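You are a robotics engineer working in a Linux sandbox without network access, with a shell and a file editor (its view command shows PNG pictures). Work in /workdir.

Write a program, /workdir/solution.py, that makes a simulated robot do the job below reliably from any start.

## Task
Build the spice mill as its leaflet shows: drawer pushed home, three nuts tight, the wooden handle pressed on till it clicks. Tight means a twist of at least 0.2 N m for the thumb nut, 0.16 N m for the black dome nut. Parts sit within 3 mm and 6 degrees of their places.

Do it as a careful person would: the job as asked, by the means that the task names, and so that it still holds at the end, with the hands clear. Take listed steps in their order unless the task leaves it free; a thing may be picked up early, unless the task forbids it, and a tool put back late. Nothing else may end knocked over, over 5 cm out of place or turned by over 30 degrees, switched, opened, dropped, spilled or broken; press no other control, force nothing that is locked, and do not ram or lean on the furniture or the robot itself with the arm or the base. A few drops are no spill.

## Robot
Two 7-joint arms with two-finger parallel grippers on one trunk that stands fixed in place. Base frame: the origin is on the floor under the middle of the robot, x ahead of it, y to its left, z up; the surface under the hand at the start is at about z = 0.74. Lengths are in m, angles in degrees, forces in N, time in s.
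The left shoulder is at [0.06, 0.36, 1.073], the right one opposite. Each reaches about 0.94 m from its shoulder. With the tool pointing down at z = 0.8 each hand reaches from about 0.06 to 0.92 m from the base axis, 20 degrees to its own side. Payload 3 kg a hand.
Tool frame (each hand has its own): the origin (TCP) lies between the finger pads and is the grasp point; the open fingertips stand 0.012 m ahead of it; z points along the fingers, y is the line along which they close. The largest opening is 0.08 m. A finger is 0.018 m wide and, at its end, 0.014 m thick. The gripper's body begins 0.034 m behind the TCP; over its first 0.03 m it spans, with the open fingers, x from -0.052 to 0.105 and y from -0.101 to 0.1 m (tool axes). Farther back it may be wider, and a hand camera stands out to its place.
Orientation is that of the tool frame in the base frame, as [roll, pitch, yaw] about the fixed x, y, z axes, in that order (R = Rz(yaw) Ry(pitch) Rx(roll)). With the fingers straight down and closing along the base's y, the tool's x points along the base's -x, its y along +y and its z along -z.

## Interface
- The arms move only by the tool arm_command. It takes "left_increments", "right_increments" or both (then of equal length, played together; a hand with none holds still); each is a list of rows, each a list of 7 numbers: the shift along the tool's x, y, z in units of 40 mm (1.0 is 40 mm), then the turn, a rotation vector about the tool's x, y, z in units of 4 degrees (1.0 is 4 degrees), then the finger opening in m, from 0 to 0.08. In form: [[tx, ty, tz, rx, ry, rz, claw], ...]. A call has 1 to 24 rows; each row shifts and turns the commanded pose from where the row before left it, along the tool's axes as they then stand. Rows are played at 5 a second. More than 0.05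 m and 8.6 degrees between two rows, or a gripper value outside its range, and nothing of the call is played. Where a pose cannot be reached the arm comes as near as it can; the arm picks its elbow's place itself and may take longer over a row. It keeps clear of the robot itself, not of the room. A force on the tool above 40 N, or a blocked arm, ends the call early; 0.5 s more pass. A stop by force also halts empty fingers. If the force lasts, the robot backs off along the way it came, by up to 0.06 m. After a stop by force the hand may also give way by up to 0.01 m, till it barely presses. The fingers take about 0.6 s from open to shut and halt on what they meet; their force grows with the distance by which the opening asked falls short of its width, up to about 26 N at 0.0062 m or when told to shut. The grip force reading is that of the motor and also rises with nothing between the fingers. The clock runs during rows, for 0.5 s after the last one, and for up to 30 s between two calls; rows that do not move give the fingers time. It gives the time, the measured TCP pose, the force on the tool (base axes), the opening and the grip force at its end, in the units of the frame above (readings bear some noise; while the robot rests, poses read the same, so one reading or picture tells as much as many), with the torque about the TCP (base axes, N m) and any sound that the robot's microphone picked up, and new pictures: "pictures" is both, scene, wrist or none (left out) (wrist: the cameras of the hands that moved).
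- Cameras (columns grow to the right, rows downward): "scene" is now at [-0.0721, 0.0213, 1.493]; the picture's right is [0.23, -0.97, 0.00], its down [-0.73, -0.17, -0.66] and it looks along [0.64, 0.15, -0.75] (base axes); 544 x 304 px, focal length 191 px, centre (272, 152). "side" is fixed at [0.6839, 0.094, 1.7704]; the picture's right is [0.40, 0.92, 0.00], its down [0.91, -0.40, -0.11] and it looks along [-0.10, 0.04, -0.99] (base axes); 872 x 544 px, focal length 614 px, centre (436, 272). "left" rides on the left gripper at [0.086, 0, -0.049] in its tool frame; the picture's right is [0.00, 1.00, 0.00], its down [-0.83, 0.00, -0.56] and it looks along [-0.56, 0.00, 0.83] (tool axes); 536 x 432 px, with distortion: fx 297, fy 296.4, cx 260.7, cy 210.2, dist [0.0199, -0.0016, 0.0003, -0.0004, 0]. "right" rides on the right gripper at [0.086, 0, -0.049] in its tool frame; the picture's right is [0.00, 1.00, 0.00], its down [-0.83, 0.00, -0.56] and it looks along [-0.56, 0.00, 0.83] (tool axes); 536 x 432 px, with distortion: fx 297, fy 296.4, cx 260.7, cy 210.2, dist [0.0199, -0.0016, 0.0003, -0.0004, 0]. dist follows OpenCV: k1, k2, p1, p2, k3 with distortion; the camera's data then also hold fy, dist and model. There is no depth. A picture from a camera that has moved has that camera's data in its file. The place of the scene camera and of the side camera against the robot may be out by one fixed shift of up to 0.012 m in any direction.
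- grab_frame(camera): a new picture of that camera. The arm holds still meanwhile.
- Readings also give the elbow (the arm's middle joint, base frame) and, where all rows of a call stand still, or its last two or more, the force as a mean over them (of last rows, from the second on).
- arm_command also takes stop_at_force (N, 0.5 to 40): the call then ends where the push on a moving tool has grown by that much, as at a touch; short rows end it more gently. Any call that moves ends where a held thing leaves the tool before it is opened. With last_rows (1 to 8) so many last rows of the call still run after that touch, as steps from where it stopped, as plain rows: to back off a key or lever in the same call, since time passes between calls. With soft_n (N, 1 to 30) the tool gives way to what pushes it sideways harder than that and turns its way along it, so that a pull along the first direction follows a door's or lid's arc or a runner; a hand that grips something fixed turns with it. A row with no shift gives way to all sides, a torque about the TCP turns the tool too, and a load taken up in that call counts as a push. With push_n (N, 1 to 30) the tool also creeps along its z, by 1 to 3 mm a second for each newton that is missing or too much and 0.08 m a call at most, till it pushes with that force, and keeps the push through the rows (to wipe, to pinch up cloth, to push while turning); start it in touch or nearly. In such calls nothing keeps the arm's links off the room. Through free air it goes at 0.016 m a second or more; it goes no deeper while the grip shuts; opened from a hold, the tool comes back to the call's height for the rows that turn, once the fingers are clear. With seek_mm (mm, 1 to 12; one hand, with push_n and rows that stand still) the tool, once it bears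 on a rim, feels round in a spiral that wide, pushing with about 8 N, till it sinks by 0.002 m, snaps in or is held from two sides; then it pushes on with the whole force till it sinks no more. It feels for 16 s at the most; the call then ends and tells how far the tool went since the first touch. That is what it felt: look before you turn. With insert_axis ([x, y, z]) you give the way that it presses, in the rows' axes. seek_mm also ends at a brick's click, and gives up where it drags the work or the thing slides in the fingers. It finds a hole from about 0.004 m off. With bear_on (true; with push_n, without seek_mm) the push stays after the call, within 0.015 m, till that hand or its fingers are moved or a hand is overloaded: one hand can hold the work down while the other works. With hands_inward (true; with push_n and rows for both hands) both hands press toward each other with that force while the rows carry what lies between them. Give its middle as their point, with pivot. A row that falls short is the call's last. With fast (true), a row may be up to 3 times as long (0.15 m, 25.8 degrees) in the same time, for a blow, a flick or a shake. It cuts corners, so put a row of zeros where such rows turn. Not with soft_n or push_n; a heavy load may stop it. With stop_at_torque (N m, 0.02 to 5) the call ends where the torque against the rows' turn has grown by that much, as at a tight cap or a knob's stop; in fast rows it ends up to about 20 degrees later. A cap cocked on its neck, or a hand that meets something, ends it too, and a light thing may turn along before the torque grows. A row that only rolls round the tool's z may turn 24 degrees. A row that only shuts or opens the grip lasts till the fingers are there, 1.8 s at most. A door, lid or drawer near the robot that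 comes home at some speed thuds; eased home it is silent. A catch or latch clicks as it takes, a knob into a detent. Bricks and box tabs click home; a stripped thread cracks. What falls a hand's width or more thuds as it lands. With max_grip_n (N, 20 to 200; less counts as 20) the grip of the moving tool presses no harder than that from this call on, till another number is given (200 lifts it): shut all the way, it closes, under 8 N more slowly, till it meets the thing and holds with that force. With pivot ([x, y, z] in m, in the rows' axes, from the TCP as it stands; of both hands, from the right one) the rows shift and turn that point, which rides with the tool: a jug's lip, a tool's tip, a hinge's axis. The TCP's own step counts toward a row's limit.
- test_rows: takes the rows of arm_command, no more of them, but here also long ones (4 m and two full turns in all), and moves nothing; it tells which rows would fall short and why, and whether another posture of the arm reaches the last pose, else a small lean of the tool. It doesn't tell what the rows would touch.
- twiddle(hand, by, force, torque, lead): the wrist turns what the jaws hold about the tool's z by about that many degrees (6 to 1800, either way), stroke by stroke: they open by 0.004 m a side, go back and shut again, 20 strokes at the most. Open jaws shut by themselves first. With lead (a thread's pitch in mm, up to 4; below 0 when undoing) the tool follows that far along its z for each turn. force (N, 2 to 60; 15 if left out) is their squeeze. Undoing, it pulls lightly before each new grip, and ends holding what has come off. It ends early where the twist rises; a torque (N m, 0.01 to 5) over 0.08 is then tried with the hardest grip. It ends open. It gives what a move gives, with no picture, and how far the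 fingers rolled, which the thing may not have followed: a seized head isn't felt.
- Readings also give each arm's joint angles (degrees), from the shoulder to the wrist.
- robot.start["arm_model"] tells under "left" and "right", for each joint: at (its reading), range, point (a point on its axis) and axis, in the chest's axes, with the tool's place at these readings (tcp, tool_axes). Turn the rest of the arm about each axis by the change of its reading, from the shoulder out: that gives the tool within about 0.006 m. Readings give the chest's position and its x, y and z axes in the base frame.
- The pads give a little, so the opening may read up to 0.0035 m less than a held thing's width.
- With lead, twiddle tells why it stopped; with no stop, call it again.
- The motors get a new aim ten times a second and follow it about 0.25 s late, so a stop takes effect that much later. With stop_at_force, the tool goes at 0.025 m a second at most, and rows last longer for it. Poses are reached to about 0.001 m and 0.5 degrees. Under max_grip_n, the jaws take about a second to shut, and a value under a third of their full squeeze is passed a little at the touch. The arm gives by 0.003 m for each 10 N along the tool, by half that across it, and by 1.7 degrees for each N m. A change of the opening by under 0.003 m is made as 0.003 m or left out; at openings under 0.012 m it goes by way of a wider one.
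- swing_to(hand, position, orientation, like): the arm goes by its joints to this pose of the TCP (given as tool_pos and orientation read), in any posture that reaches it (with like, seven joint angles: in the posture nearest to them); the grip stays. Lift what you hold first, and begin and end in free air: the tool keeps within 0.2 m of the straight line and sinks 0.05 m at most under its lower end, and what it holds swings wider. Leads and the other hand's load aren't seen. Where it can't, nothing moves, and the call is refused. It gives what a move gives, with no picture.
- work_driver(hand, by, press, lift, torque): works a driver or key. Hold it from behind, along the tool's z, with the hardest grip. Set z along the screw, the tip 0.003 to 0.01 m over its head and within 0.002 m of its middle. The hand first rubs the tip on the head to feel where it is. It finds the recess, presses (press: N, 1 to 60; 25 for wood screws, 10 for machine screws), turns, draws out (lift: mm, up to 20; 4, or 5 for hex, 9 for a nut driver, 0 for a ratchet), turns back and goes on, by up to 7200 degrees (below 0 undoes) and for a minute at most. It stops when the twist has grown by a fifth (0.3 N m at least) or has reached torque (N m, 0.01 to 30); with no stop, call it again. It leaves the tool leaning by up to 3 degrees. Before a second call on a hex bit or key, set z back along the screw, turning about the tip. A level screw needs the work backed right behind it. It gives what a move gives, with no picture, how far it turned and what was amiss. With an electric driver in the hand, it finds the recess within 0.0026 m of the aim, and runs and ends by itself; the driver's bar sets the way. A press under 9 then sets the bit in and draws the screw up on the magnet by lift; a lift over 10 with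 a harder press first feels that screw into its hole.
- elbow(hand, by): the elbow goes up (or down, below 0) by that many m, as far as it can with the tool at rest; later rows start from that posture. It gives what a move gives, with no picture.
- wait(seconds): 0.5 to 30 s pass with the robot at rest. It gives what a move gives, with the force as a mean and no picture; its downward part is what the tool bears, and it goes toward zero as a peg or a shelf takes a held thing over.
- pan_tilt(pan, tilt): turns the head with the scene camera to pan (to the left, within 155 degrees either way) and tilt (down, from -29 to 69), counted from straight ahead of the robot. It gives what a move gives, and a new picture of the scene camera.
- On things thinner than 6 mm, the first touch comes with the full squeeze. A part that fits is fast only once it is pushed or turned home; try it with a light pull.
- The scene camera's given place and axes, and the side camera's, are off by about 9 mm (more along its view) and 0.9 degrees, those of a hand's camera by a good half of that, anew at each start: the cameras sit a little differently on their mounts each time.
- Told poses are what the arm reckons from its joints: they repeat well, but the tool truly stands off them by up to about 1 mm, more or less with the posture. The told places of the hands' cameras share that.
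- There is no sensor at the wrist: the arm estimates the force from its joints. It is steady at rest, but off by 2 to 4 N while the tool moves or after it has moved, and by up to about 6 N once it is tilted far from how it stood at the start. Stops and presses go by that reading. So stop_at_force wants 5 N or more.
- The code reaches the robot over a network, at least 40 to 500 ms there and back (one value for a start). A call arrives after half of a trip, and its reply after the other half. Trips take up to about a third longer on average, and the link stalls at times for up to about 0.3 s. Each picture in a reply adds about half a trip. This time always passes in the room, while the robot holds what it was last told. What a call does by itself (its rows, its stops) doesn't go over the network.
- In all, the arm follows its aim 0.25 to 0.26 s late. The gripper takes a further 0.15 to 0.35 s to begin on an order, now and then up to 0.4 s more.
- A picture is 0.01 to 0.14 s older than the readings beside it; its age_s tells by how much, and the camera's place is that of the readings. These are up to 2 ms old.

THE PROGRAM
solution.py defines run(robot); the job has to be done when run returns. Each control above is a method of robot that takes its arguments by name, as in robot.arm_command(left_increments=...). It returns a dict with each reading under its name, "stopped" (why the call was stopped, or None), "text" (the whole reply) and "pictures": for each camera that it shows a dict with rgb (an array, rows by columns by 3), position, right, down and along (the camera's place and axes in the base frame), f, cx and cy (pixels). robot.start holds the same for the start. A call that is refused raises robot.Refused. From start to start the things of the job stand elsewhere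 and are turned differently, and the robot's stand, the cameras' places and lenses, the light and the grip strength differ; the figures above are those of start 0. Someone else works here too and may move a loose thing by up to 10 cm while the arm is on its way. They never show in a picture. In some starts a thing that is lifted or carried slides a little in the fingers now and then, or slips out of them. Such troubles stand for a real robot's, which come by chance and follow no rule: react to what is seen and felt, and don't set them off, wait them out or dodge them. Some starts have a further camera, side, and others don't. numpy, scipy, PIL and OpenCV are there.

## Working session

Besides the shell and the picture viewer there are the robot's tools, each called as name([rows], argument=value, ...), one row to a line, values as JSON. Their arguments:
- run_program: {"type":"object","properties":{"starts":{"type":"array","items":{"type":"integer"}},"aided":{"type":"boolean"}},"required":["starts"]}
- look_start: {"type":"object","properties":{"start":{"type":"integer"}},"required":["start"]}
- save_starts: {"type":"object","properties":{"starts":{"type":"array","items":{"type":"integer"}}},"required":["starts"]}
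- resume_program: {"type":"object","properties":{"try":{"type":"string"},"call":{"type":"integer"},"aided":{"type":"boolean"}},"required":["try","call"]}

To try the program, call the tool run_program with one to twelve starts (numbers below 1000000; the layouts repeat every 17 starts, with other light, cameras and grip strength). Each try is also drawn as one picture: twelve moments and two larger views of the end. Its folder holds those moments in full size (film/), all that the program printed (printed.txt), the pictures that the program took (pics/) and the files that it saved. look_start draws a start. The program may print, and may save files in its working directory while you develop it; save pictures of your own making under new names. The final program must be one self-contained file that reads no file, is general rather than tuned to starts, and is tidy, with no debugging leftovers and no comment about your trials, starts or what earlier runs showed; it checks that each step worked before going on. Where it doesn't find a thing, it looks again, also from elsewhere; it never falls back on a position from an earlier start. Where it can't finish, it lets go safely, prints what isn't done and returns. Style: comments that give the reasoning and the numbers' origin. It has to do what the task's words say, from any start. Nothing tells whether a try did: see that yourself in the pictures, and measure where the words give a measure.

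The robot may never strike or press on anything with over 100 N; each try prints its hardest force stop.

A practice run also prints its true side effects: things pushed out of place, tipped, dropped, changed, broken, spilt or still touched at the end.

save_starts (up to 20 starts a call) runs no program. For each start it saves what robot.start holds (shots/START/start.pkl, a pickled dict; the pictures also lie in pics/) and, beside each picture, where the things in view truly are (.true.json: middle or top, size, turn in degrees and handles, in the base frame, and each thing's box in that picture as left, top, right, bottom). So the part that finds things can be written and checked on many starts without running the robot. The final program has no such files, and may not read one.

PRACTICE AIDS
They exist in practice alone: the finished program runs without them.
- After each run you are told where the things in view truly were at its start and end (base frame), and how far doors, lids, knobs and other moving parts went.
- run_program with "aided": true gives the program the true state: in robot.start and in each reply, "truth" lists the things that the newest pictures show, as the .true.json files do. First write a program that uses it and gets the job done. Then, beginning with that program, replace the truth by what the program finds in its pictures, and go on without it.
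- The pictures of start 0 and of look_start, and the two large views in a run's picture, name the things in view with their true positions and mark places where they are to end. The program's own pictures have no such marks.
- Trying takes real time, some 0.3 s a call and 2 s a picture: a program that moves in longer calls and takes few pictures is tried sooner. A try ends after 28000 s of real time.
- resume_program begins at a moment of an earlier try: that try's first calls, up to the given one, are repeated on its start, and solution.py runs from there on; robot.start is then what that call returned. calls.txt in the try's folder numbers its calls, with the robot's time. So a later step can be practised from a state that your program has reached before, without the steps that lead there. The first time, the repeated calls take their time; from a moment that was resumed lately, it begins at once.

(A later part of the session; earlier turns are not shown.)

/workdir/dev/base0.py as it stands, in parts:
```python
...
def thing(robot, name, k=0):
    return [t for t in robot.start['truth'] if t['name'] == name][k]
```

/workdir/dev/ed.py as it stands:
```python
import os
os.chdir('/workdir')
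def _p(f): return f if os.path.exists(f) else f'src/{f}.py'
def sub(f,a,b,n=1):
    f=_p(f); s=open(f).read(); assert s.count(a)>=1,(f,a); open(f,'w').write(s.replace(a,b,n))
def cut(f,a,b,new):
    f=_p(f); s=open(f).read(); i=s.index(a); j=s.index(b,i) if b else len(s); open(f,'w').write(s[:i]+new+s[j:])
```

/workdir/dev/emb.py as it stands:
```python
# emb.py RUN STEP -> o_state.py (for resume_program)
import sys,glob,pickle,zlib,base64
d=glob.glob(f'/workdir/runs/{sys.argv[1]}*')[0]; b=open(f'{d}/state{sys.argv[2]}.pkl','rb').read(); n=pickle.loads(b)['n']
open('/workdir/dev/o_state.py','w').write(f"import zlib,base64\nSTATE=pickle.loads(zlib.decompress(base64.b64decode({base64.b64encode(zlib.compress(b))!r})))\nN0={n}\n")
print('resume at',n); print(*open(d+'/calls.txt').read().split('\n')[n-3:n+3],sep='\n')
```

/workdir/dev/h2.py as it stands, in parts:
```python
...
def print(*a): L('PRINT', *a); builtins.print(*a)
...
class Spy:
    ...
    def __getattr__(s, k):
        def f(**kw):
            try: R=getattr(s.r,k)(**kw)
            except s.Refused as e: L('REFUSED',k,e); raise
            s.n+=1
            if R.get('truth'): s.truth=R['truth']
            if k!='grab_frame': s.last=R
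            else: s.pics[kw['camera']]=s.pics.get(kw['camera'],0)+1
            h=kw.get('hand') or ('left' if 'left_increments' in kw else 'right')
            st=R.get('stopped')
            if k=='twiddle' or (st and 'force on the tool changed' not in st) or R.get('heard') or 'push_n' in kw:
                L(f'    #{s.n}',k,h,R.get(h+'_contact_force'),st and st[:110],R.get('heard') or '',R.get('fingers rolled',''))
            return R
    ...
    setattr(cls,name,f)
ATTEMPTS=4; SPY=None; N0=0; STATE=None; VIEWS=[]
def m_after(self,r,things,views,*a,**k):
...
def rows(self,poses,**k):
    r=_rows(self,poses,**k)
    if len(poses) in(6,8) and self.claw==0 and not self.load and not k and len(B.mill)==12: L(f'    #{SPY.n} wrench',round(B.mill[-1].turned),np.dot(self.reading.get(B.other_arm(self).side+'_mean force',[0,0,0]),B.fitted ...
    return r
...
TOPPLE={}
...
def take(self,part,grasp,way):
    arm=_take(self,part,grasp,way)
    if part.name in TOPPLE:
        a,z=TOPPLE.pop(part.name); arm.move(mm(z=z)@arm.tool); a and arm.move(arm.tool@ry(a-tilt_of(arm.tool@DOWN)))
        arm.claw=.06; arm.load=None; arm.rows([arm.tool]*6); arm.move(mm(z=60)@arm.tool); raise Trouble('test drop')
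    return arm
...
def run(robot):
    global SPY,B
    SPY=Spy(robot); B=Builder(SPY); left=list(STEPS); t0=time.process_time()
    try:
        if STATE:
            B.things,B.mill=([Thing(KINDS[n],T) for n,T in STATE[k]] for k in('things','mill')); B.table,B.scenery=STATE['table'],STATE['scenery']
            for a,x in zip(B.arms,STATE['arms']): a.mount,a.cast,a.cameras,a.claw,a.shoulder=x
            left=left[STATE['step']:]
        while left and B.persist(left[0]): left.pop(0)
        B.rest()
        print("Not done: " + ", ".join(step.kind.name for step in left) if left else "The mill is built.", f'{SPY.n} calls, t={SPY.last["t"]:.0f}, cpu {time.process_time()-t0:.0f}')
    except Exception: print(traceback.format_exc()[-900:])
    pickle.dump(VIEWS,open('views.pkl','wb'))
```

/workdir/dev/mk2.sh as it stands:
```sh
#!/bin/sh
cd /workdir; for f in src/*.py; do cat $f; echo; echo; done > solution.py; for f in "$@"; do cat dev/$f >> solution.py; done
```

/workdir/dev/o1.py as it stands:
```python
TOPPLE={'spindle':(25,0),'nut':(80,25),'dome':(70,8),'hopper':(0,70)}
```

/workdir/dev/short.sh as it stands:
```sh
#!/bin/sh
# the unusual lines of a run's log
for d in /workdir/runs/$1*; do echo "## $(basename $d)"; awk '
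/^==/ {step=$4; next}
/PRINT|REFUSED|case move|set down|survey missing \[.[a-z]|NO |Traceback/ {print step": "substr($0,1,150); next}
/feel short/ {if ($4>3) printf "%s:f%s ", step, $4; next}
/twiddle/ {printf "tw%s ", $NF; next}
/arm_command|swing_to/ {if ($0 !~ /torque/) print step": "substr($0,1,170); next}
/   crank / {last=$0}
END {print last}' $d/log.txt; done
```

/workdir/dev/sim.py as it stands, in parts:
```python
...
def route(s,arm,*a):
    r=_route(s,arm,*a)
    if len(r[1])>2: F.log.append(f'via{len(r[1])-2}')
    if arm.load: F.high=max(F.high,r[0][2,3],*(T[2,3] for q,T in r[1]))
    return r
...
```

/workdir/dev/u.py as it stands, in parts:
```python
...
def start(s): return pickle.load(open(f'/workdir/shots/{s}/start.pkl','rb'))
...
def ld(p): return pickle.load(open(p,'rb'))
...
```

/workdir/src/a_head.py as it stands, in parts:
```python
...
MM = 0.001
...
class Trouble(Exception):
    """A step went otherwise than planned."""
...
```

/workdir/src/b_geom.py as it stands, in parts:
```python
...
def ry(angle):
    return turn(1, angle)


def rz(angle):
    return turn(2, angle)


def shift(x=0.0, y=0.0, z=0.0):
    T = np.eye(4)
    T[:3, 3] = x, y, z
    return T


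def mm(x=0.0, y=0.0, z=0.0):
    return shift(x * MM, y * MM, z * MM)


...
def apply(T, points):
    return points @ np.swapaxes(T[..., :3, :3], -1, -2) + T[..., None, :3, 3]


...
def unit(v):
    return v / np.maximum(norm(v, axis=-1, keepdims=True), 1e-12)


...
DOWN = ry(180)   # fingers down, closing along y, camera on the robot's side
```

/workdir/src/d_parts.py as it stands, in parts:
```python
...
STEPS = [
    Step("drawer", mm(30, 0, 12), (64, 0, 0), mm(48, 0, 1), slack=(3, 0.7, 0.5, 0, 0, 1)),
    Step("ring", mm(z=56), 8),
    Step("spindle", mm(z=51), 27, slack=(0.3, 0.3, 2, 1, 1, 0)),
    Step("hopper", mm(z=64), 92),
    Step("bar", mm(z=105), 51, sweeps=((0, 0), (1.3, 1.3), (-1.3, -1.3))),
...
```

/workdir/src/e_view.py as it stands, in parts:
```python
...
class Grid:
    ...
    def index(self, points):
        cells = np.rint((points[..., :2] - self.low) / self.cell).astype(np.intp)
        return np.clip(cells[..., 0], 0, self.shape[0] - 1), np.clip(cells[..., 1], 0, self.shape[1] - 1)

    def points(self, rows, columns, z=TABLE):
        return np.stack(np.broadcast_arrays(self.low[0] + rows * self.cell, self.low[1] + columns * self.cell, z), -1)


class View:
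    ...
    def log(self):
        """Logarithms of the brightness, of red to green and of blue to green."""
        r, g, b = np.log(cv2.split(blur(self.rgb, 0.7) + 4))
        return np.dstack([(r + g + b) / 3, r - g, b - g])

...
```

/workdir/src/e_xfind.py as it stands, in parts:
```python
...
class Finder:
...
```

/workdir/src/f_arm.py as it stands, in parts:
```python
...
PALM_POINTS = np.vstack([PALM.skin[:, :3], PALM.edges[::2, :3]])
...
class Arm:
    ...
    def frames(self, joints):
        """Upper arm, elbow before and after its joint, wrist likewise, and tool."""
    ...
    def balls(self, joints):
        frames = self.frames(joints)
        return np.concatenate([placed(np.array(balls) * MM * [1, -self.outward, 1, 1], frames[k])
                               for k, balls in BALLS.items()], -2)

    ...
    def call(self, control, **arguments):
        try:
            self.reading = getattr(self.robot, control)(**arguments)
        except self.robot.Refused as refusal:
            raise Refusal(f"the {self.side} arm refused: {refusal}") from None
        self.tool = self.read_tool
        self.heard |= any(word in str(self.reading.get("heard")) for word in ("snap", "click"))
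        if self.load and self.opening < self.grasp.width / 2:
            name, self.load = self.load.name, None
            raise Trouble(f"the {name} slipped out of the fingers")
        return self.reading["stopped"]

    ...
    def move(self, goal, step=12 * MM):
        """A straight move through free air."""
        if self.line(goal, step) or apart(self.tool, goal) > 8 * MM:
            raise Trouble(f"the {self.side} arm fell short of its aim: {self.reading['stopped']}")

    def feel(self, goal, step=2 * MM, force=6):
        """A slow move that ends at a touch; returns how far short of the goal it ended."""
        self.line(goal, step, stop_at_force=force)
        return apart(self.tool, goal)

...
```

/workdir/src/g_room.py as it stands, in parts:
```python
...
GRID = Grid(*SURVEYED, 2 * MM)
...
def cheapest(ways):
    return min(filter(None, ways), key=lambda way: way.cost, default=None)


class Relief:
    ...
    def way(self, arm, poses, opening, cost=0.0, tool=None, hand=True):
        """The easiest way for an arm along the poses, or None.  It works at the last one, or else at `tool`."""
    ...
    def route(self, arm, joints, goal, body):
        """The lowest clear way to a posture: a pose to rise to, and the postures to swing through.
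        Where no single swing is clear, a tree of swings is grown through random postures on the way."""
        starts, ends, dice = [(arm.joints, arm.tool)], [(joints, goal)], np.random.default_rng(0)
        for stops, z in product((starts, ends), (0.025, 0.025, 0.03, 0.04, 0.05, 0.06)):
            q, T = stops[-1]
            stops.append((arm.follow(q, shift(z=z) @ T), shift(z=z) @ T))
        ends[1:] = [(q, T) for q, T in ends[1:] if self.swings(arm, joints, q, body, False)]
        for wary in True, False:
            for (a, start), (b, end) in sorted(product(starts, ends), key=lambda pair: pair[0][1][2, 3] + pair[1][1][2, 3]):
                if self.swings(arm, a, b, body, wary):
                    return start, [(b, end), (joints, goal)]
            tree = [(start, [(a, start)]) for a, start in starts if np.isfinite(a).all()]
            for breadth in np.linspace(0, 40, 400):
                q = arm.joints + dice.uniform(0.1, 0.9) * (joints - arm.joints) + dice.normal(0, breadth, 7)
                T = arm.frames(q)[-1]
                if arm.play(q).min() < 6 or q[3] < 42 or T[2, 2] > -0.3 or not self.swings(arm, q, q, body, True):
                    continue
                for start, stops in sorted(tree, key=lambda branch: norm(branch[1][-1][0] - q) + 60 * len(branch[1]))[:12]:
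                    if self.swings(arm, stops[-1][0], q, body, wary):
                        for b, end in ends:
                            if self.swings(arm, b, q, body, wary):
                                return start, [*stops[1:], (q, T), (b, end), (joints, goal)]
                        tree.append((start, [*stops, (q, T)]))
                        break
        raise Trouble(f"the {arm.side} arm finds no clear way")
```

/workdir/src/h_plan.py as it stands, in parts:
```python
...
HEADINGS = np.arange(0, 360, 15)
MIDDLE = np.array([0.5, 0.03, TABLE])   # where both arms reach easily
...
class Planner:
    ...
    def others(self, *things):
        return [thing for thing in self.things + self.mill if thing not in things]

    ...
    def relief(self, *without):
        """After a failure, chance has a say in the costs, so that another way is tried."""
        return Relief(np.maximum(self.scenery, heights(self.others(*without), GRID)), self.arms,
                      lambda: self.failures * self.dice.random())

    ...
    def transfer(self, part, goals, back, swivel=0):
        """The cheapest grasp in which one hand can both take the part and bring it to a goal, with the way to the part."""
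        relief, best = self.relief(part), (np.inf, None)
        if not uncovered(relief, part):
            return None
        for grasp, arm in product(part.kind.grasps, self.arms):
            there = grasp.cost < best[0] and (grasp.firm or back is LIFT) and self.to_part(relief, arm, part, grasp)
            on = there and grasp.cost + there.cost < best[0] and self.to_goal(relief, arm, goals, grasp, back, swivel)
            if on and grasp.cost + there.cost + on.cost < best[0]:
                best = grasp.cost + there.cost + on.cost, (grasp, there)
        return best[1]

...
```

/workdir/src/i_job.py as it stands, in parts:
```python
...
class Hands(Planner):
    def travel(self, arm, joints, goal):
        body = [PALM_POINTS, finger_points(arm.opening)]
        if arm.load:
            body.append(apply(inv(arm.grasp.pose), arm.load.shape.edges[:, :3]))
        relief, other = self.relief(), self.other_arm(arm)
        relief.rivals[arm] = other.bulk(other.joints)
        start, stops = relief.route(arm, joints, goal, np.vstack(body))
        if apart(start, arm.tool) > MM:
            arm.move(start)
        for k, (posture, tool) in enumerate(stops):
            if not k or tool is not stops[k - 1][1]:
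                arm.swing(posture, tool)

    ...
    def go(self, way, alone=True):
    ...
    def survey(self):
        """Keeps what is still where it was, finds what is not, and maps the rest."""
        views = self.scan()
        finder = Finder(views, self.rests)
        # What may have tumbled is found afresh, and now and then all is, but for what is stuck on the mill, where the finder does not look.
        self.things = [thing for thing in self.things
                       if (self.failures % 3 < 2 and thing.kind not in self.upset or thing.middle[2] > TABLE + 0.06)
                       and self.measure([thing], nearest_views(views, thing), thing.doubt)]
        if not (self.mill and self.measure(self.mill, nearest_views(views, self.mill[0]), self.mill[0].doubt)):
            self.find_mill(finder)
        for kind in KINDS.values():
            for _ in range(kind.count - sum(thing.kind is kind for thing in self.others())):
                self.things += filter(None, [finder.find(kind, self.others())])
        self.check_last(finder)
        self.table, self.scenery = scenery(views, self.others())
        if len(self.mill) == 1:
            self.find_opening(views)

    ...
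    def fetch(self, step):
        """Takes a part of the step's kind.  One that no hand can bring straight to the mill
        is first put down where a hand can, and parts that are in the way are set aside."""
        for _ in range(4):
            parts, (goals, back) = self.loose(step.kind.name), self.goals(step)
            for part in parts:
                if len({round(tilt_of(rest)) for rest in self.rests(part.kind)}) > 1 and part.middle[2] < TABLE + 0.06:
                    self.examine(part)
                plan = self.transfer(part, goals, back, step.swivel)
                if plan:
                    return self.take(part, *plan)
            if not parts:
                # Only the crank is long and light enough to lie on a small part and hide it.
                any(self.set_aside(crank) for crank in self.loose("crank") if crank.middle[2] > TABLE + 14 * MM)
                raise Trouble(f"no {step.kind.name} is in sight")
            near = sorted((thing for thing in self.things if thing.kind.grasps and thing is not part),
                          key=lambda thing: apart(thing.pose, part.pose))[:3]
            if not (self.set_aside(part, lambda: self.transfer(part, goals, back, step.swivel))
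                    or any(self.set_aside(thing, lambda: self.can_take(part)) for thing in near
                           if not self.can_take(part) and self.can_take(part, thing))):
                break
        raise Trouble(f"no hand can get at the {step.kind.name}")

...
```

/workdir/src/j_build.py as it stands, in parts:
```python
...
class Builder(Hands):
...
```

```bash
cd /workdir && dev/short.sh 041 | cut -c1-300; grep -h "examined\|took" runs/041*/log.txt | cut -c1-150
```

```text
## 041_start1
drawer:   case move (array([0.48 , 0.045]), 30, 'right')
drawer:   case moved [0.482 0.045] 30.3
drawer:   case move None
drawer:   #79 set down
drawer:f5.7 ring:     #111 arm_command left [0.5, -0.8, -1.0] stopped in row 4 (left hand): the held thing left the tool; the commanded pose is now the measured one  
ring: PRINT Attempt 1 at the ring failed: the left arm fell short of its aim: stopped in row 4 (left hand): the held thing left the tool; the commanded pose
ring: PRINT Attempt 2 at the ring failed: the ring slipped out of the fingers.
spindle: PRINT Attempt 1 at the spindle failed: test drop.
spindle: PRINT Attempt 2 at the spindle failed: the left arm finds no clear way.
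spindle: PRINT Attempt 3 at the spindle failed: the left arm finds no clear way.
spindle: PRINT Attempt 4 at the spindle failed: the left arm finds no clear way.
spindle: PRINT The left arm stays where it is: the left arm finds no clear way.
spindle: PRINT Not done: spindle, hopper, bar, nut, nut, washer, collar, crank, dome, handle 187 calls, t=385, cpu 159

## 041_start6
drawer:   case move (array([0.465, 0.12 ]), 60, 'left')
drawer:   case moved [0.466 0.12 ] 59.7
drawer:   case move None
drawer:   #78 set down
drawer:f66.1 drawer:f66.6 drawer:f60.0 drawer:f59.9 drawer:f59.5 drawer:f59.8 drawer:f4.8 spindle:     #146 arm_command left [-1.2, 0.2, -1.3] stopped in row 6 (left hand): the arm was blocked; the commanded pose is now the measured one  
spindle: PRINT Attempt 1 at the spindle failed: the left arm fell short of its aim: stopped in row 6 (left hand): the arm was blocked; the commanded pose is no
spindle:   #197 set down
spindle:    #203 measure spindlex1 1v edge 0.08 col 0.33 NO err [208.8, 243.5, -3.8] tilt 26/0
spindle: PRINT Attempt 2 at the spindle failed: the spindle is not where it was.
hopper: PRINT Attempt 1 at the hopper failed: test drop.
nut:     #378 arm_command left [-1.5, -0.3, 0.5] stopped in row 8 (left hand): the arm was blocked; the commanded pose is now the measured one  
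nut: PRINT Attempt 1 at the nut failed: the left arm fell short of its aim: stopped in row 8 (left hand): the arm was blocked; the commanded pose is now th
nut: PRINT Attempt 2 at the nut failed: the left arm finds no clear way.
nut: PRINT Attempt 3 at the nut failed: the left arm finds no clear way.
nut: PRINT Attempt 4 at the nut failed: the left arm finds no clear way.
nut: PRINT The left arm stays where it is: the left arm finds no clear way.
nut: PRINT Not done: nut, nut, washer, collar, crank, dome, handle 378 calls, t=708, cpu 201

  #73 took drawer left lean 0 width 55.4 cost 0.3
  #85 took drawer left lean 20 width 55.9 cost 3.2
  #110 took ring left lean 0 width 45.3 cost 0.1
  #167 took ring left lean 0 width 44.4 cost 0.4
  #183 took spindle left lean 0 width 8.0 cost 0.0
  #72 took drawer left lean 0 width 9.3 cost 0.6
  #85 took drawer left lean 20 width 56.0 cost 1.5
  #128 took ring left lean 0 width 44.4 cost 1.1
  #144 took spindle left lean 0 width 8.1 cost 0.1
  #200 examined spindle err [208.8, 243.5, -3.8] tilt 26/0 heading -90
  #258 examined spindle err [1.1, -0.7, -0.3] tilt 0/0 heading 0
  #265 took spindle left lean 0 width 7.8 cost 0.3
  #280 took hopper left lean 36 width 4.6 cost 0.3
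  #336 examined hopper err [0.2, 0.2, 0.0] tilt 0/0 heading 0
  #343 took hopper left lean 36 width 5.8 cost 0.2
  #360 took bar right lean 0 width 21.5 cost 0.3
  #376 took nut left lean 0 width 26.1 cost 0.3
```

```bash
cd /workdir && ls runs/041_start6/film; sed -n '138,148p;368,378p' runs/041_start6/calls.txt | cut -c1-200; cat dev/g1.py; grep -n "#14[0-9]\|#37[0-9]" runs/041_start6/log.txt | cut -c1-220
```

```text
00_0s.png
01_23s.png
02_45s.png
03_131s.png
04_169s.png
05_199s.png
06_256s.png
07_304s.png
08_394s.png
09_501s.png
10_589s.png
11_708s.png
138 291.8 s swing_to
139 293.0 s arm_command
140 293.1 s grab_frame
141 294.9 s arm_command
142 298.5 s arm_command
143 299.8 s arm_command
144 301.4 s arm_command
145 302.5 s arm_command
146 304.2 s arm_command
147 309.8 s swing_to
148 310.0 s grab_frame
368 686.3 s grab_frame
369 690.5 s swing_to
370 694.5 s swing_to
371 695.7 s arm_command
372 695.9 s grab_frame
373 697.5 s arm_command
374 701.2 s arm_command
375 702.4 s arm_command
376 704.1 s arm_command
377 705.5 s arm_command
378 707.7 s arm_command
# map + arm balls for a recorded view:  g1.py RUN STEP CALL
ONLY='abcdefghij'
exec(open('/workdir/dev/w1.py').read().split("if __name__")[0])
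run,step,call=sys.argv[1],sys.argv[2],int(sys.argv[3])
d=glob.glob(f'/workdir/runs/{run}*')[0]; st=ld(d+f'/state{step}.pkl')
class R0: start=start(int(d.split('start')[1])%17); Refused=KeyError
P=Builder(R0); P.things,P.mill=([Thing(KINDS[n],T) for n,T in st[k]] for k in('things','mill')); P.table,P.scenery=st['table'],st['scenery']
n,v,things,others,T0=[r for r in load_run(run) if r[0]==call][0]
arm=P.arms[v.arm.side=='right']; hover=v.told@inv(CAMERA); tool=hover@inv(HOVER)
print('tool',tool[:3,3].round(3),'z',tool[:3,2].round(2),'x',tool[:3,0].round(2), 'in part',(inv(things[0].pose)@tool).round(3)[:3])
rel=P.relief(*P.loose(things[0].name)); w=rel.way(arm,[hover,tool],.038); q=arm.follow(w.joints,tool); print(w.joints.round(),q.round(),w.cost)
top=P.relief().top; im=cv2.applyColorMap(np.uint8(np.clip(top/.3,0,1)*255),cv2.COLORMAP_JET); im=cv2.resize(im,None,fx=2,fy=2,interpolation=0)
for b in arm.bulk(q):
    i,j=GRID.index(b[None,:3]); cv2.circle(im,(int(j[0]*2),int(i[0]*2)),int(b[3]/MM),(255,255,255),1); cv2.putText(im,f'{(b[2]-TABLE)*1e3:.0f}',(int(j[0]*2)-10,int(i[0]*2)),0,.4,(255,255,255),1)
cv2.imwrite('/workdir/pics/w1.png',np.hstack([im[200:,300:1300],cv2.resize(np.uint8(v.rgb[...,::-1]),(869,700))]))
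43:   #140 measure spindlex1 1v edge 0.41 col 0.74 ok err [0.4, -0.4, -0.3] tilt 0/0
44:  #144 took spindle left lean 0 width 8.1 cost 0.1
45:    #146 arm_command left [-1.2, 0.2, -1.3] stopped in row 6 (left hand): the arm was blocked; the commanded pose is now the measured one  
95:   #372 measure nutx1 1v edge 0.77 col 0.74 ok err [-0.2, -0.6, 0.5] tilt 0/0
96:  #376 took nut left lean 0 width 26.1 cost 0.3
97:    #378 arm_command left [-1.5, -0.3, 0.5] stopped in row 8 (left hand): the arm was blocked; the commanded pose is now the measured one  
```

View /workdir/runs/041_start6/film.png

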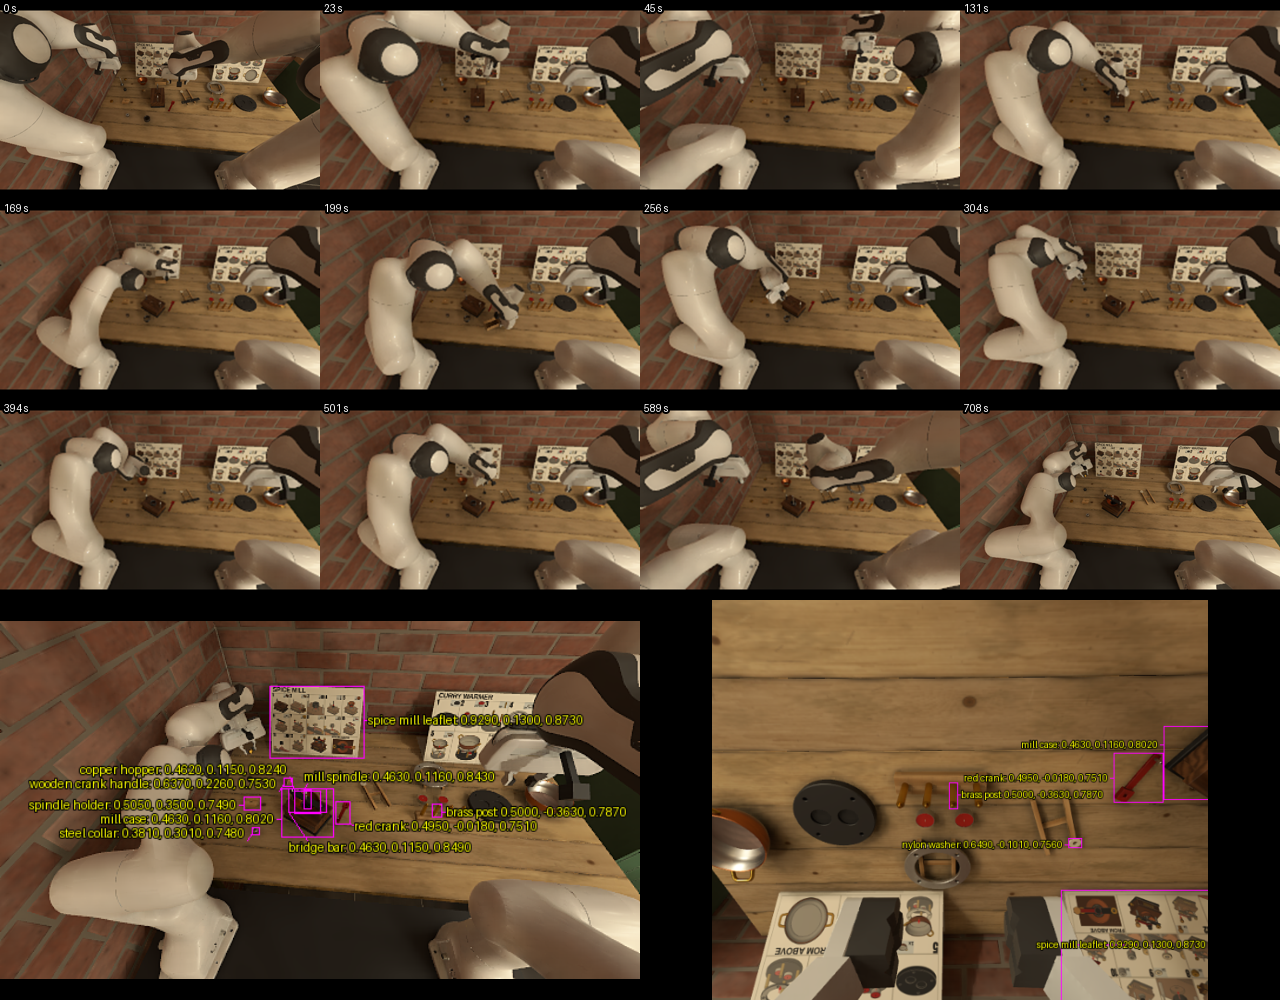

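```bash
cd /workdir/dev && cat > e1.py <<'EOF'
exec(open('/workdir/dev/ed.py').read())
sub('dev/h2.py',"            st=R.get('stopped')\n","            st=R.get('stopped')\n            if k!='grab_frame': TRACE.append((s.n,k,h,R[h+'_joint angles'],R[h+'_tool_pos'],R[h+'_elbow'],R[h+'_contact_force'],kw.get('like'),st))\n")
sub('dev/h2.py',"VIEWS=[]","VIEWS=[]; TRACE=[]")
sub('dev/h2.py',"    pickle.dump(VIEWS,open('views.pkl','wb'))","    pickle.dump(VIEWS,open('views.pkl','wb')); pickle.dump(TRACE,open('trace.pkl','wb'))")
EOF
python e1.py; cat > tr.py <<'EOF'
import sys,glob,pickle,numpy as np
d=glob.glob(f'/workdir/runs/{sys.argv[1]}*')[0]; a,b=int(sys.argv[2]),int(sys.argv[3])
for n,k,h,q,p,e,f,like,st in pickle.load(open(d+'/trace.pkl','rb')):
    if a<=n<=b: print(n,k[:5],h[0],np.round(q).astype(int).tolist(),np.round(p,3).tolist(),'elbow',np.round(e,3).tolist(),f,(st or '')[:50])
EOF
python emb.py 041_start6 2; cat > o2.py <<'EOF'
ATTEMPTS=1
_persist=Builder.persist
Builder.persist=lambda s,step: STEPS.index(step)<3 and _persist(s,step)
Builder.rest=lambda s:None
EOF
./mk2.sh h2.py o_state.py o2.py
```

```text
resume at 137
135 286.4 s arm_command
136 288.7 s arm_command
137 288.8 s grab_frame
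138 291.8 s swing_to
139 293.0 s arm_command
140 293.1 s grab_frame
```

resume_program(try="041_start6", call=137, aided=true)

```text
start 6: the program ran to its end; ended at 318 s after 15 calls; force stops 0; side effects: none; picture: runs/042_start6/film.png
truly, at the start (base frame, m): mill case middle [0.551, 0.094, 0.802], turned 6.0 degrees; mill drawer middle [0.762, 0.077, 0.758], turned -84.0 degrees; grinding ring middle [0.361, 0.152, 0.751], turned -131.0 degrees; mill spindle middle [0.7, 0.439, 0.792], turned -148.0 degrees; copper hopper middle [0.743, 0.253, 0.76], turned 13.0 degrees; bridge bar middle [0.553, -0.17, 0.758], turned -69.0 degrees; nylon washer middle [0.649, -0.101, 0.756], turned -69.0 degrees; steel collar middle [0.381, 0.301, 0.748], turned 57.0 degrees; red crank middle [0.495, -0.018, 0.751], turned 160.0 degrees; thumb nut middle [0.774, 0.429, 0.747], turned 71.0 degrees; thumb nut middle [0.499, 0.465, 0.747], turned 136.0 degrees; black dome nut middle [0.64, 0.394, 0.751], turned 90.0 degrees; wooden crank handle middle [0.637, 0.226, 0.753], turned 49.0 degrees; spindle holder middle [0.505, 0.35, 0.749], turned -90.0 degrees; mill parts rest middle [0.604, -0.15, 0.747], turned -69.0 degrees; brass post middle [0.5, -0.319, 0.787], turned -90.0 degrees
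truly, at the end (base frame, m): mill case middle [0.463, 0.116, 0.802], turned 60.0 degrees; mill drawer middle [0.48, 0.146, 0.77], turned 60.0 degrees; grinding ring middle [0.463, 0.117, 0.807], turned -86.0 degrees; mill spindle middle [0.463, 0.116, 0.843], turned -177.0 degrees; copper hopper middle [0.743, 0.253, 0.76], turned 13.0 degrees; bridge bar middle [0.553, -0.17, 0.758], turned -69.0 degrees; nylon washer middle [0.649, -0.101, 0.756], turned -69.0 degrees; steel collar middle [0.381, 0.301, 0.748], turned 57.0 degrees; red crank middle [0.495, -0.018, 0.751], turned 160.0 degrees; thumb nut middle [0.774, 0.429, 0.747], turned 71.0 degrees; thumb nut middle [0.499, 0.465, 0.747], turned 136.0 degrees; black dome nut middle [0.64, 0.394, 0.751], turned 90.0 degrees; wooden crank handle middle [0.637, 0.226, 0.753], turned 49.0 degrees; spindle holder middle [0.505, 0.35, 0.749], turned -90.0 degrees; mill parts rest middle [0.604, -0.15, 0.747], turned -69.0 degrees; brass post middle [0.5, -0.363, 0.787], turned -90.0 degrees
Not done: hopper, bar, nut, nut, washer, collar, crank, dome, handle 152 calls, t=318, cpu 3
```

```bash
cd /workdir/dev && python tr.py 042 137 150; cat > s1.py <<'EOF'
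ONLY='abcdefghij'
exec(open('lib.py').read())
st=ld('/workdir/runs/041_start6/state2.pkl'); top=st['scenery']
for x in (.2,.3,.4,.5,.6,.7,.8):
    i,_=GRID.index(np.array([x,0.])); ys=GRID.points(i,np.arange(GRID.shape[1]))[:,1]; print(x,'wall',ys[(top[i]>1)&(ys>0)].min().round(3),'table to',ys[st['table'][i]].max().round(3) if st['table'][i].any() else None)
class R0: start=start(6); Refused=KeyError
a=Arm(R0,'left'); a.shoulder=st['arms'][0][4]; print(a.shoulder)
for n,k,h,q,p,e,f,like,s in ld(glob.glob('/workdir/runs/042*')[0]+'/trace.pkl'):
    if h=='left':
        b=a.balls(np.array(q)); F=a.frames(np.array(q))[-1]; print(n,(b[:,1]+b[:,3]).round(3),'palm',apply(F,PALM_POINTS)[:,1].max().round(3))
EOF
python s1.py
```

```text
138 swing l [-6, 29, -1, 106, 0, 45, 53] [0.7, 0.437, 0.89] elbow [0.284, 0.385, 1.309] [0.0, -0.3, -0.1] 
139 arm_c l [-6, 29, -1, 106, 0, 45, 53] [0.7, 0.438, 0.89] elbow [0.284, 0.386, 1.309] [0.1, -0.3, 0.1] 
141 arm_c l [-6, 33, -1, 106, 0, 42, 53] [0.7, 0.439, 0.855] elbow [0.299, 0.387, 1.294] [0.3, -0.4, 1.1] 
142 arm_c l [-6, 37, -1, 105, 1, 38, 52] [0.701, 0.439, 0.814] elbow [0.315, 0.389, 1.274] [-0.6, -0.3, 1.0] 
143 arm_c l [-6, 37, -1, 105, 1, 38, 52] [0.701, 0.439, 0.814] elbow [0.316, 0.389, 1.274] [-0.6, -0.3, 1.0] 
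144 arm_c l [-6, 35, -1, 105, 1, 40, 52] [0.702, 0.439, 0.834] elbow [0.308, 0.388, 1.284] [0.1, -0.4, -1.9] 
145 swing l [50, -3, -19, 141, -2, 42, 62] [0.463, 0.116, 0.953] elbow [0.12, 0.33, 1.393] [-0.5, 0.8, -0.9] 
146 swing l [33, 3, -2, 143, 0, 34, 61] [0.464, 0.116, 0.903] elbow [0.146, 0.307, 1.384] [0.9, 0.0, 0.0] 
148 arm_c l [33, 4, -2, 143, 1, 33, 60] [0.464, 0.117, 0.896] elbow [0.152, 0.304, 1.381] [-0.3, -0.3, -0.6] 
149 arm_c l [33, 9, -2, 143, 1, 29, 60] [0.464, 0.117, 0.865] elbow [0.172, 0.291, 1.372] [0.0, -0.2, 0.1] stopped in row 18 (left hand): the force on the to
150 arm_c l [33, 9, -2, 143, 1, 29, 60] [0.464, 0.117, 0.865] elbow [0.172, 0.291, 1.372] [0.0, -0.2, 0.2] 
0.2 wall 0.548 table to 0.534
0.3 wall 0.548 table to 0.544
0.4 wall 0.548 table to 0.54
0.5 wall 0.548 table to 0.546
0.6 wall 0.548 table to 0.544
0.7 wall 0.548 table to 0.546
0.8 wall 0.548 table to 0.546
[0.06007102 0.35978249 1.07307064]
138 [0.432 0.436 0.438 0.502 0.393 0.462 0.469 0.405 0.367 0.369 0.401 0.484
 0.491 0.488 0.487 0.502 0.444] palm 0.512
139 [0.432 0.436 0.438 0.502 0.393 0.462 0.469 0.405 0.367 0.369 0.401 0.484
 0.491 0.488 0.487 0.502 0.444] palm 0.512
141 [0.432 0.437 0.44  0.504 0.394 0.463 0.47  0.406 0.368 0.37  0.402 0.485
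 0.493 0.49  0.488 0.503 0.445] palm 0.513
142 [0.433 0.439 0.442 0.505 0.396 0.465 0.472 0.408 0.369 0.371 0.403 0.485
 0.494 0.491 0.489 0.504 0.446] palm 0.515
143 [0.433 0.439 0.442 0.505 0.396 0.465 0.472 0.408 0.369 0.371 0.403 0.485
 0.494 0.491 0.489 0.504 0.446] palm 0.515
144 [0.433 0.438 0.44  0.504 0.395 0.464 0.471 0.407 0.369 0.371 0.403 0.485
 0.494 0.491 0.489 0.504 0.446] palm 0.514
145 [0.43  0.433 0.435 0.439 0.345 0.329 0.301 0.221 0.165 0.146 0.15  0.221
 0.171 0.168 0.166 0.202 0.102] palm 0.218
146 [0.421 0.418 0.416 0.416 0.322 0.307 0.284 0.208 0.155 0.139 0.147 0.219
 0.17  0.167 0.165 0.201 0.101] palm 0.217
148 [0.419 0.416 0.414 0.413 0.319 0.305 0.283 0.206 0.154 0.138 0.147 0.219
 0.172 0.169 0.167 0.203 0.103] palm 0.219
149 [0.414 0.407 0.403 0.4   0.306 0.294 0.274 0.199 0.148 0.135 0.146 0.218
 0.172 0.168 0.166 0.203 0.102] palm 0.219
150 [0.414 0.407 0.403 0.4   0.306 0.294 0.274 0.199 0.148 0.135 0.146 0.218
 0.172 0.168 0.166 0.203 0.102] palm 0.219
151 [0.426 0.427 0.427 0.429 0.335 0.32  0.294 0.215 0.16  0.142 0.148 0.22
 0.172 0.169 0.167 0.203 0.103] palm 0.22
```

```bash
cd /workdir/dev && cat > e1.py <<'EOF'
exec(open('/workdir/dev/ed.py').read())
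sub('f_arm','''        if self.load and self.opening < self.grasp.width / 2:''','''        if self.load and (self.opening < self.grasp.width / 2 or "left the tool" in str(self.reading["stopped"])):''')
sub('i_job','''            for _ in range(kind.count - sum(thing.kind is kind for thing in self.others())):''','''            for _ in range(kind.count - sum(thing.kind is kind for thing in self.others() + held)):''')
sub('i_job','''        finder = Finder(views, self.rests)
''','''        finder, held = Finder(views, self.rests), [arm.load for arm in self.arms if arm.load]
''')
sub('i_job','''        start, stops = relief.route(arm, joints, goal, np.vstack(body))
''','''        for _ in range(4):
            route = relief.route(arm, joints, goal, np.vstack(body))
            if route:
                break
            # The hand may stand too close to something for any swing, so it feels its way toward free air.
            arm.feel(shift(*0.03 * unit(MIDDLE + [0, 0, 0.45] - arm.tool[:3, 3])) @ arm.tool, 4 * MM, 10)
        else:
            raise Trouble(f"the {arm.side} arm finds no clear way")
        start, stops = route
''')
sub('g_room','''        raise Trouble(f"the {arm.side} arm finds no clear way")''','''        return None''')
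sub('g_room','"""The lowest clear way to a posture: a pose','"""The lowest clear way to a posture, if any: a pose')
sub('dev/sim.py',"    if len(r[1])>2:","    if not r: F.log.append('NOWAY'); return r\n    if len(r[1])>2:")
cut('dev/h2.py',"        a,z=TOPPLE.pop","        arm.claw=.06","""        a,z=TOPPLE.pop(part.name); R=self.relief()
        if a: self.go(cheapest(R.way(arm,[shift(*arm.tool[:3,3])@mm(z=z)@rz(h)@ry(a)@DOWN],.06) for h in HEADINGS))
        else: arm.move(mm(z=z)@arm.tool)
""")
sub('dev/h2.py',"arm.claw=.06; arm.load=None; arm.rows([arm.tool]*6); arm.move(mm(z=60)@arm.tool)","arm.claw=.06; arm.load=None; arm.rows([arm.tool]*6); arm.move(mm(z=30)@arm.tool)")
EOF
python e1.py; echo "TOPPLE={'spindle':(25,0),'nut':(80,45),'dome':(70,25)}" > o1.py; ./mk2.sh h2.py o1.py; OMP_NUM_THREADS=1 python sim.py 2
```

```text
2 OK 20s h0.27 via1; via1; edge; az15; az-0
```

run_program(starts=[1,6], aided=true)

```text
start 1: the program ran to its end; ended at 520 s after 283 calls; force stops 0; side effects: none; picture: runs/043_start1/film.png
truly, at the start (base frame, m): mill case middle [0.512, 0.049, 0.802], turned -165.0 degrees; mill drawer middle [0.701, 0.131, 0.758], turned -12.0 degrees; grinding ring middle [0.57, 0.183, 0.751], turned 152.0 degrees; mill spindle middle [0.566, 0.425, 0.792], turned 45.0 degrees; copper hopper middle [0.663, 0.462, 0.76], turned -14.0 degrees; bridge bar middle [0.597, -0.13, 0.758], turned -85.0 degrees; nylon washer middle [0.709, -0.09, 0.756], turned -85.0 degrees; steel collar middle [0.345, 0.35, 0.748], turned -6.0 degrees; red crank middle [0.492, -0.097, 0.751], turned 114.0 degrees; thumb nut middle [0.616, 0.342, 0.747], turned 131.0 degrees; thumb nut middle [0.809, 0.394, 0.747], turned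 -124.0 degrees; black dome nut middle [0.598, 0.262, 0.751], turned 100.0 degrees; wooden crank handle middle [0.776, 0.009, 0.753], turned -95.0 degrees; spindle holder middle [0.505, 0.35, 0.749], turned -90.0 degrees; brass post middle [0.5, -0.319, 0.787], turned -90.0 degrees; mill parts rest middle [0.652, -0.125, 0.747], turned -85.0 degrees
truly, at the end (base frame, m): mill case middle [0.481, 0.045, 0.802], turned 30.0 degrees; mill drawer middle [0.507, 0.06, 0.77], turned 30.0 degrees; grinding ring middle [0.482, 0.044, 0.807], turned 121.0 degrees; mill spindle middle [0.576, 0.426, 0.789], turned 15.0 degrees; copper hopper middle [0.663, 0.462, 0.76], turned -14.0 degrees; bridge bar middle [0.597, -0.13, 0.758], turned -85.0 degrees; nylon washer middle [0.709, -0.09, 0.756], turned -85.0 degrees; steel collar middle [0.345, 0.35, 0.748], turned -6.0 degrees; red crank middle [0.492, -0.097, 0.751], turned 114.0 degrees; thumb nut middle [0.616, 0.342, 0.747], turned 131.0 degrees; thumb nut middle [0.809, 0.394, 0.747], turned -124.0 degrees; black dome nut middle [0.598, 0.262, 0.751], turned 100.0 degrees; wooden crank handle middle [0.776, 0.009, 0.753], turned -95.0 degrees; brass post middle [0.5, -0.363, 0.787], turned -90.0 degrees; brass post middle [0.5, -0.319, 0.787], turned -90.0 degrees; brass post middle [0.5, -0.407, 0.787], turned -90.0 degrees
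Attempt 1 at the spindle failed: test drop.
Attempt 2 at the spindle failed: the spindle is not where it was.
Attempt 3 at the spindle failed: no hand can get at the spindle.
Attempt 4 at the spindle failed: no hand can get at the spindle.
Not done: spindle, hopper, bar, nut, nut, washer, collar, crank, dome, handle 283 calls, t=520, cpu 156

start 6: the program ran to its end; ended at 1956 s after 826 calls; force stops 1, the hardest at 40 N; side effects: none; picture: runs/043_start6/film.png
truly, at the start (base frame, m): mill case middle [0.551, 0.094, 0.802], turned 6.0 degrees; mill drawer middle [0.762, 0.077, 0.758], turned -84.0 degrees; grinding ring middle [0.361, 0.152, 0.751], turned -131.0 degrees; mill spindle middle [0.7, 0.439, 0.792], turned -148.0 degrees; copper hopper middle [0.743, 0.253, 0.76], turned 13.0 degrees; bridge bar middle [0.553, -0.17, 0.758], turned -69.0 degrees; nylon washer middle [0.649, -0.101, 0.756], turned -69.0 degrees; steel collar middle [0.381, 0.301, 0.748], turned 57.0 degrees; red crank middle [0.495, -0.018, 0.751], turned 160.0 degrees; thumb nut middle [0.774, 0.429, 0.747], turned 71.0 degrees; thumb nut middle [0.499, 0.465, 0.747], turned 136.0 degrees; black dome nut middle [0.64, 0.394, 0.751], turned 90.0 degrees; wooden crank handle middle [0.637, 0.226, 0.753], turned 49.0 degrees; spindle holder middle [0.505, 0.35, 0.749], turned -90.0 degrees; mill parts rest middle [0.604, -0.15, 0.747], turned -69.0 degrees; brass post middle [0.5, -0.319, 0.787], turned -90.0 degrees
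truly, at the end (base frame, m): mill case middle [0.464, 0.122, 0.802], turned 61.0 degrees; mill drawer middle [0.479, 0.148, 0.77], turned 61.0 degrees; grinding ring middle [0.463, 0.122, 0.807], turned -89.0 degrees; mill spindle middle [0.464, 0.121, 0.843], turned -28.0 degrees; copper hopper middle [0.464, 0.122, 0.824], turned 88.0 degrees; bridge bar middle [0.464, 0.121, 0.849], turned 60.0 degrees; nylon washer middle [0.464, 0.121, 0.855], turned -73.0 degrees; steel collar middle [0.463, 0.12, 0.865], turned 36.0 degrees; red crank middle [0.483, 0.154, 0.883], turned 60.0 degrees; thumb nut middle [0.433, 0.067, 0.86], turned -115.0 degrees; thumb nut middle [0.496, 0.177, 0.86], turned 72.0 degrees; black dome nut middle [0.464, 0.12, 0.895], turned -34.0 degrees; wooden crank handle middle [0.504, 0.192, 0.894], turned 15.0 degrees; brass post middle [0.5, -0.363, 0.787], turned -90.0 degrees; brass post middle [0.5, -0.319, 0.787], turned -90.0 degrees; brass post middle [0.5, -0.407, 0.787], turned -90.0 degrees
Attempt 1 at the spindle failed: test drop.
Attempt 1 at the nut failed: test drop.
Attempt 1 at the dome failed: test drop.
Attempt 2 at the dome failed: the dome is not where it was.
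The mill is built. 826 calls, t=1956, cpu 726
```

```bash
cd /workdir && dev/short.sh 043 | cut -c1-300; grep -h "examined" runs/043*/log.txt | cut -c1-150
```

```text
## 043_start1
drawer:   case move (array([0.48 , 0.045]), 30, 'right')
drawer:   case moved [0.483 0.045] 30.2
drawer:   case move None
drawer:   #80 set down
drawer:f4.4 spindle: PRINT Attempt 1 at the spindle failed: test drop.
spindle:    #183 measure spindlex1 1v edge 0.09 col 0.48 NO err [259.3, -130.5, -0.8] tilt 26/24
spindle: PRINT Attempt 2 at the spindle failed: the spindle is not where it was.
spindle: PRINT Attempt 3 at the spindle failed: no hand can get at the spindle.
spindle: PRINT Attempt 4 at the spindle failed: no hand can get at the spindle.
spindle: PRINT Not done: spindle, hopper, bar, nut, nut, washer, collar, crank, dome, handle 283 calls, t=520, cpu 156

## 043_start6
drawer:   case move (array([0.465, 0.12 ]), 60, 'left')
drawer:   case moved [0.466 0.121] 60.0
drawer:   case move None
drawer:   #78 set down
drawer:f5.0 spindle: PRINT Attempt 1 at the spindle failed: test drop.
spindle:   #197 set down
spindle:f21.1 spindle:f21.2 spindle:f21.1 spindle:f21.2 spindle:f21.4 spindle:f20.7 spindle:f21.0 spindle:f21.5 spindle:f21.4 spindle:f21.3 spindle:f21.1 spindle:f21.5 spindle:f21.5 spindle:f21.2 spindle:f4.7 spindle:f4.6 spindle:f5.2 spindle:f4.8 spindle:f4.9 nut: PRINT Attempt 1 at the nut failed:
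nut:f7.3 nut:f8.2 nut:f8.2 tw1080.0 tw940.0 tw135.0 nut:f5.0 nut:f3.6 tw1010.0 tw940.0 tw209.0 crank:f10.6 crank:f10.6 crank:f11.4 crank:f11.6 crank:f11.5 crank:f11.5 crank:f11.3 crank:f11.0 crank:f10.3 crank:f8.3 crank:f10.5 dome: PRINT Attempt 1 at the dome failed: test drop.
dome:    #607 measure domex1 3v edge 0.32 col 0.24 NO err [59.8, -3.5, -0.3] tilt 90/90
dome: PRINT Attempt 2 at the dome failed: the dome is not where it was.
dome:f8.3 dome:f8.3 dome:f8.1 dome:f8.0 dome:f8.0 dome:f7.9 dome:f7.8 dome:f8.0 dome:f7.9 dome:f7.9 dome:f7.9 dome:f7.8 dome:f7.5 dome:f7.8 dome:f7.7 tw980.0 tw900.0 tw160.0 handle:f14.6 handle:f14.4 handle:f14.7 handle:     #820 arm_command left [-1.7, 2.2, 24.8] None snap 
handle: PRINT The mill is built. 826 calls, t=1956, cpu 726
   crank 0.1 d-s -6 s-c 2 c-m -1
  #180 examined spindle err [259.3, -130.5, -0.8] tilt 26/24 heading -92
  #232 examined spindle err [259.2, -139.5, -39.3] tilt 98/24 heading -91
  #281 examined spindle err [257.7, -131.0, -39.3] tilt 98/24 heading -88
  #183 examined spindle err [-0.1, 0.1, 0.7] tilt 98/97 heading -58
  #206 examined spindle err [1.2, -0.8, 0.7] tilt 98/97 heading 150
  #379 examined nut err [0.2, 0.5, 0.5] tilt 0/0 heading 0
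  #421 examined nut err [-19.0, -18.8, -72.5] tilt 0/80 heading 0
  #490 examined crank err [-0.5, 0.4, 0.0] yaw -0.4 tilt 0/0 heading 160
  #659 examined dome err [0.7, -0.6, -0.3] tilt 90/90 heading -37
```

```bash
cd /workdir && grep -n "40 N\|force on the tool" runs/043_start6/log.txt | head; python - <<'EOF'
import pickle
for n,k,h,q,p,e,f,like,st in pickle.load(open('/workdir/runs/043_start6/trace.pkl','rb')):
    if st and ('changed by' not in st and 'twist' not in st or max(map(abs,f))>15): print(n,k,h,f,st[:150])
EOF
awk '/#(18[0-9]|19[0-9]|20[0-9]|21[0-9]|41[0-9]|42[0-9]|66[0-9]|67[0-2]) /' runs/043_start6/log.txt | grep -v "feel short" | cut -c1-150; tail -12 runs/043_start6/log.txt | cut -c1-170
```

```text
116:    #411 twiddle left [-0.6, -1.4, 0.2] the force on the tool passed its limit at 40 N (the readings are from after the stop); the commanded pose is n  135.0
411 twiddle left [-0.6, -1.4, 0.2] the force on the tool passed its limit at 40 N (the readings are from after the stop); the commanded pose is now the measured one
  #183 examined spindle err [-0.1, 0.1, 0.7] tilt 98/97 heading -58
   #186 measure spindlex1 1v edge 0.46 col 0.73 ok err [-2.9, 2.9, 0.7] tilt 98/97
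  #190 took spindle left lean 0 width 7.0 cost 0.3
   #197 measure spindlex1 1v edge 0.56 col 0.87 ok err [3.3, -1.8, 0.7] tilt 98/97
  #197 set down
  #206 examined spindle err [1.2, -0.8, 0.7] tilt 98/97 heading 150
   #209 measure spindlex1 1v edge 0.46 col 0.67 ok err [2.4, -1.3, 0.7] tilt 98/97
  #213 took spindle left lean 40 width 7.2 cost 2.6
   #217 measure casex3 1v edge 0.53 col 0.59 ok err [-0.4, 1.1, -0.7] yaw 0.6 tilt 0/0
   #217 in hand [1.6, 0.1, -2.8] [-0.1, 2.8, 0.1] ev 0.17 err [3.4, -1.5, -3.3] tilt 3/0
    #410 twiddle left [-0.9, -0.5, 0.4] None  940.0
    #411 twiddle left [-0.6, -1.4, 0.2] the force on the tool passed its limit at 40 N (the readings are from after the stop); the commanded pose is n
   #414 measure casex7 1v edge 0.60 col 0.54 ok err [-0.4, 1.4, -0.3] yaw 0.6 tilt 0/0
   #414 measure nutx1 1v edge 0.75 col 0.85 ok err [-3.0, -288.3, 113.2] tilt 0/0
== #414 t=917 nut
  #421 examined nut err [-19.0, -18.8, -72.5] tilt 0/80 heading 0
   #424 measure nutx1 1v edge 0.71 col 0.70 ok err [-19.1, -15.5, -72.5] tilt 0/80
  #428 took nut left lean 0 width 25.5 cost 0.0
   #662 measure domex1 1v edge 0.86 col 0.80 ok err [1.2, -0.8, -0.3] tilt 90/90
  #666 took dome left lean 50 width 25.2 cost 1.9
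   #669 measure casex11 1v edge 0.47 col 0.48 ok err [-0.3, -0.1, -0.7] yaw -0.6 tilt 0/0
   #669 in hand [3.8, 0.0, -2.2] [0.0, -2.7, -0.0] ev 0.72 err [4.5, -0.8, -0.6] tilt 3/0
    #808 feel short 14.7
   #816 measure casex13 1v edge 0.62 col 0.48 ok err [0.5, -0.5, 0.9] yaw -0.9 tilt 0/0
   #816 measure crankx2 1v edge 0.69 col 0.64 ok err [1.4, 0.4, 1.7] yaw -0.6 tilt 1/1
   crank -0.7 d-s -6 s-c 3 c-m -1
   #817 measure casex13 1v edge 0.64 col 0.47 ok err [0.5, -0.5, 0.8] yaw -0.9 tilt 0/0
   #817 measure handlex1 1v edge 0.68 col 0.52 ok err [1.4, 0.0, 2.0] tilt 1/1
   inspect handle [-0.2, 0.1, 1.9]
    #820 arm_command left [-1.7, 2.2, 24.8] None snap 
   #825 measure casex13 1v edge 0.53 col 0.53 ok err [-0.2, -0.4, -0.7] yaw -0.6 tilt 0/0
   #825 measure crankx2 1v edge 0.76 col 0.71 ok err [-1.1, 1.1, -1.8] yaw 0.5 tilt 2/1
   crank 0.1 d-s -6 s-c 2 c-m -1
PRINT The mill is built. 826 calls, t=1956, cpu 726
```

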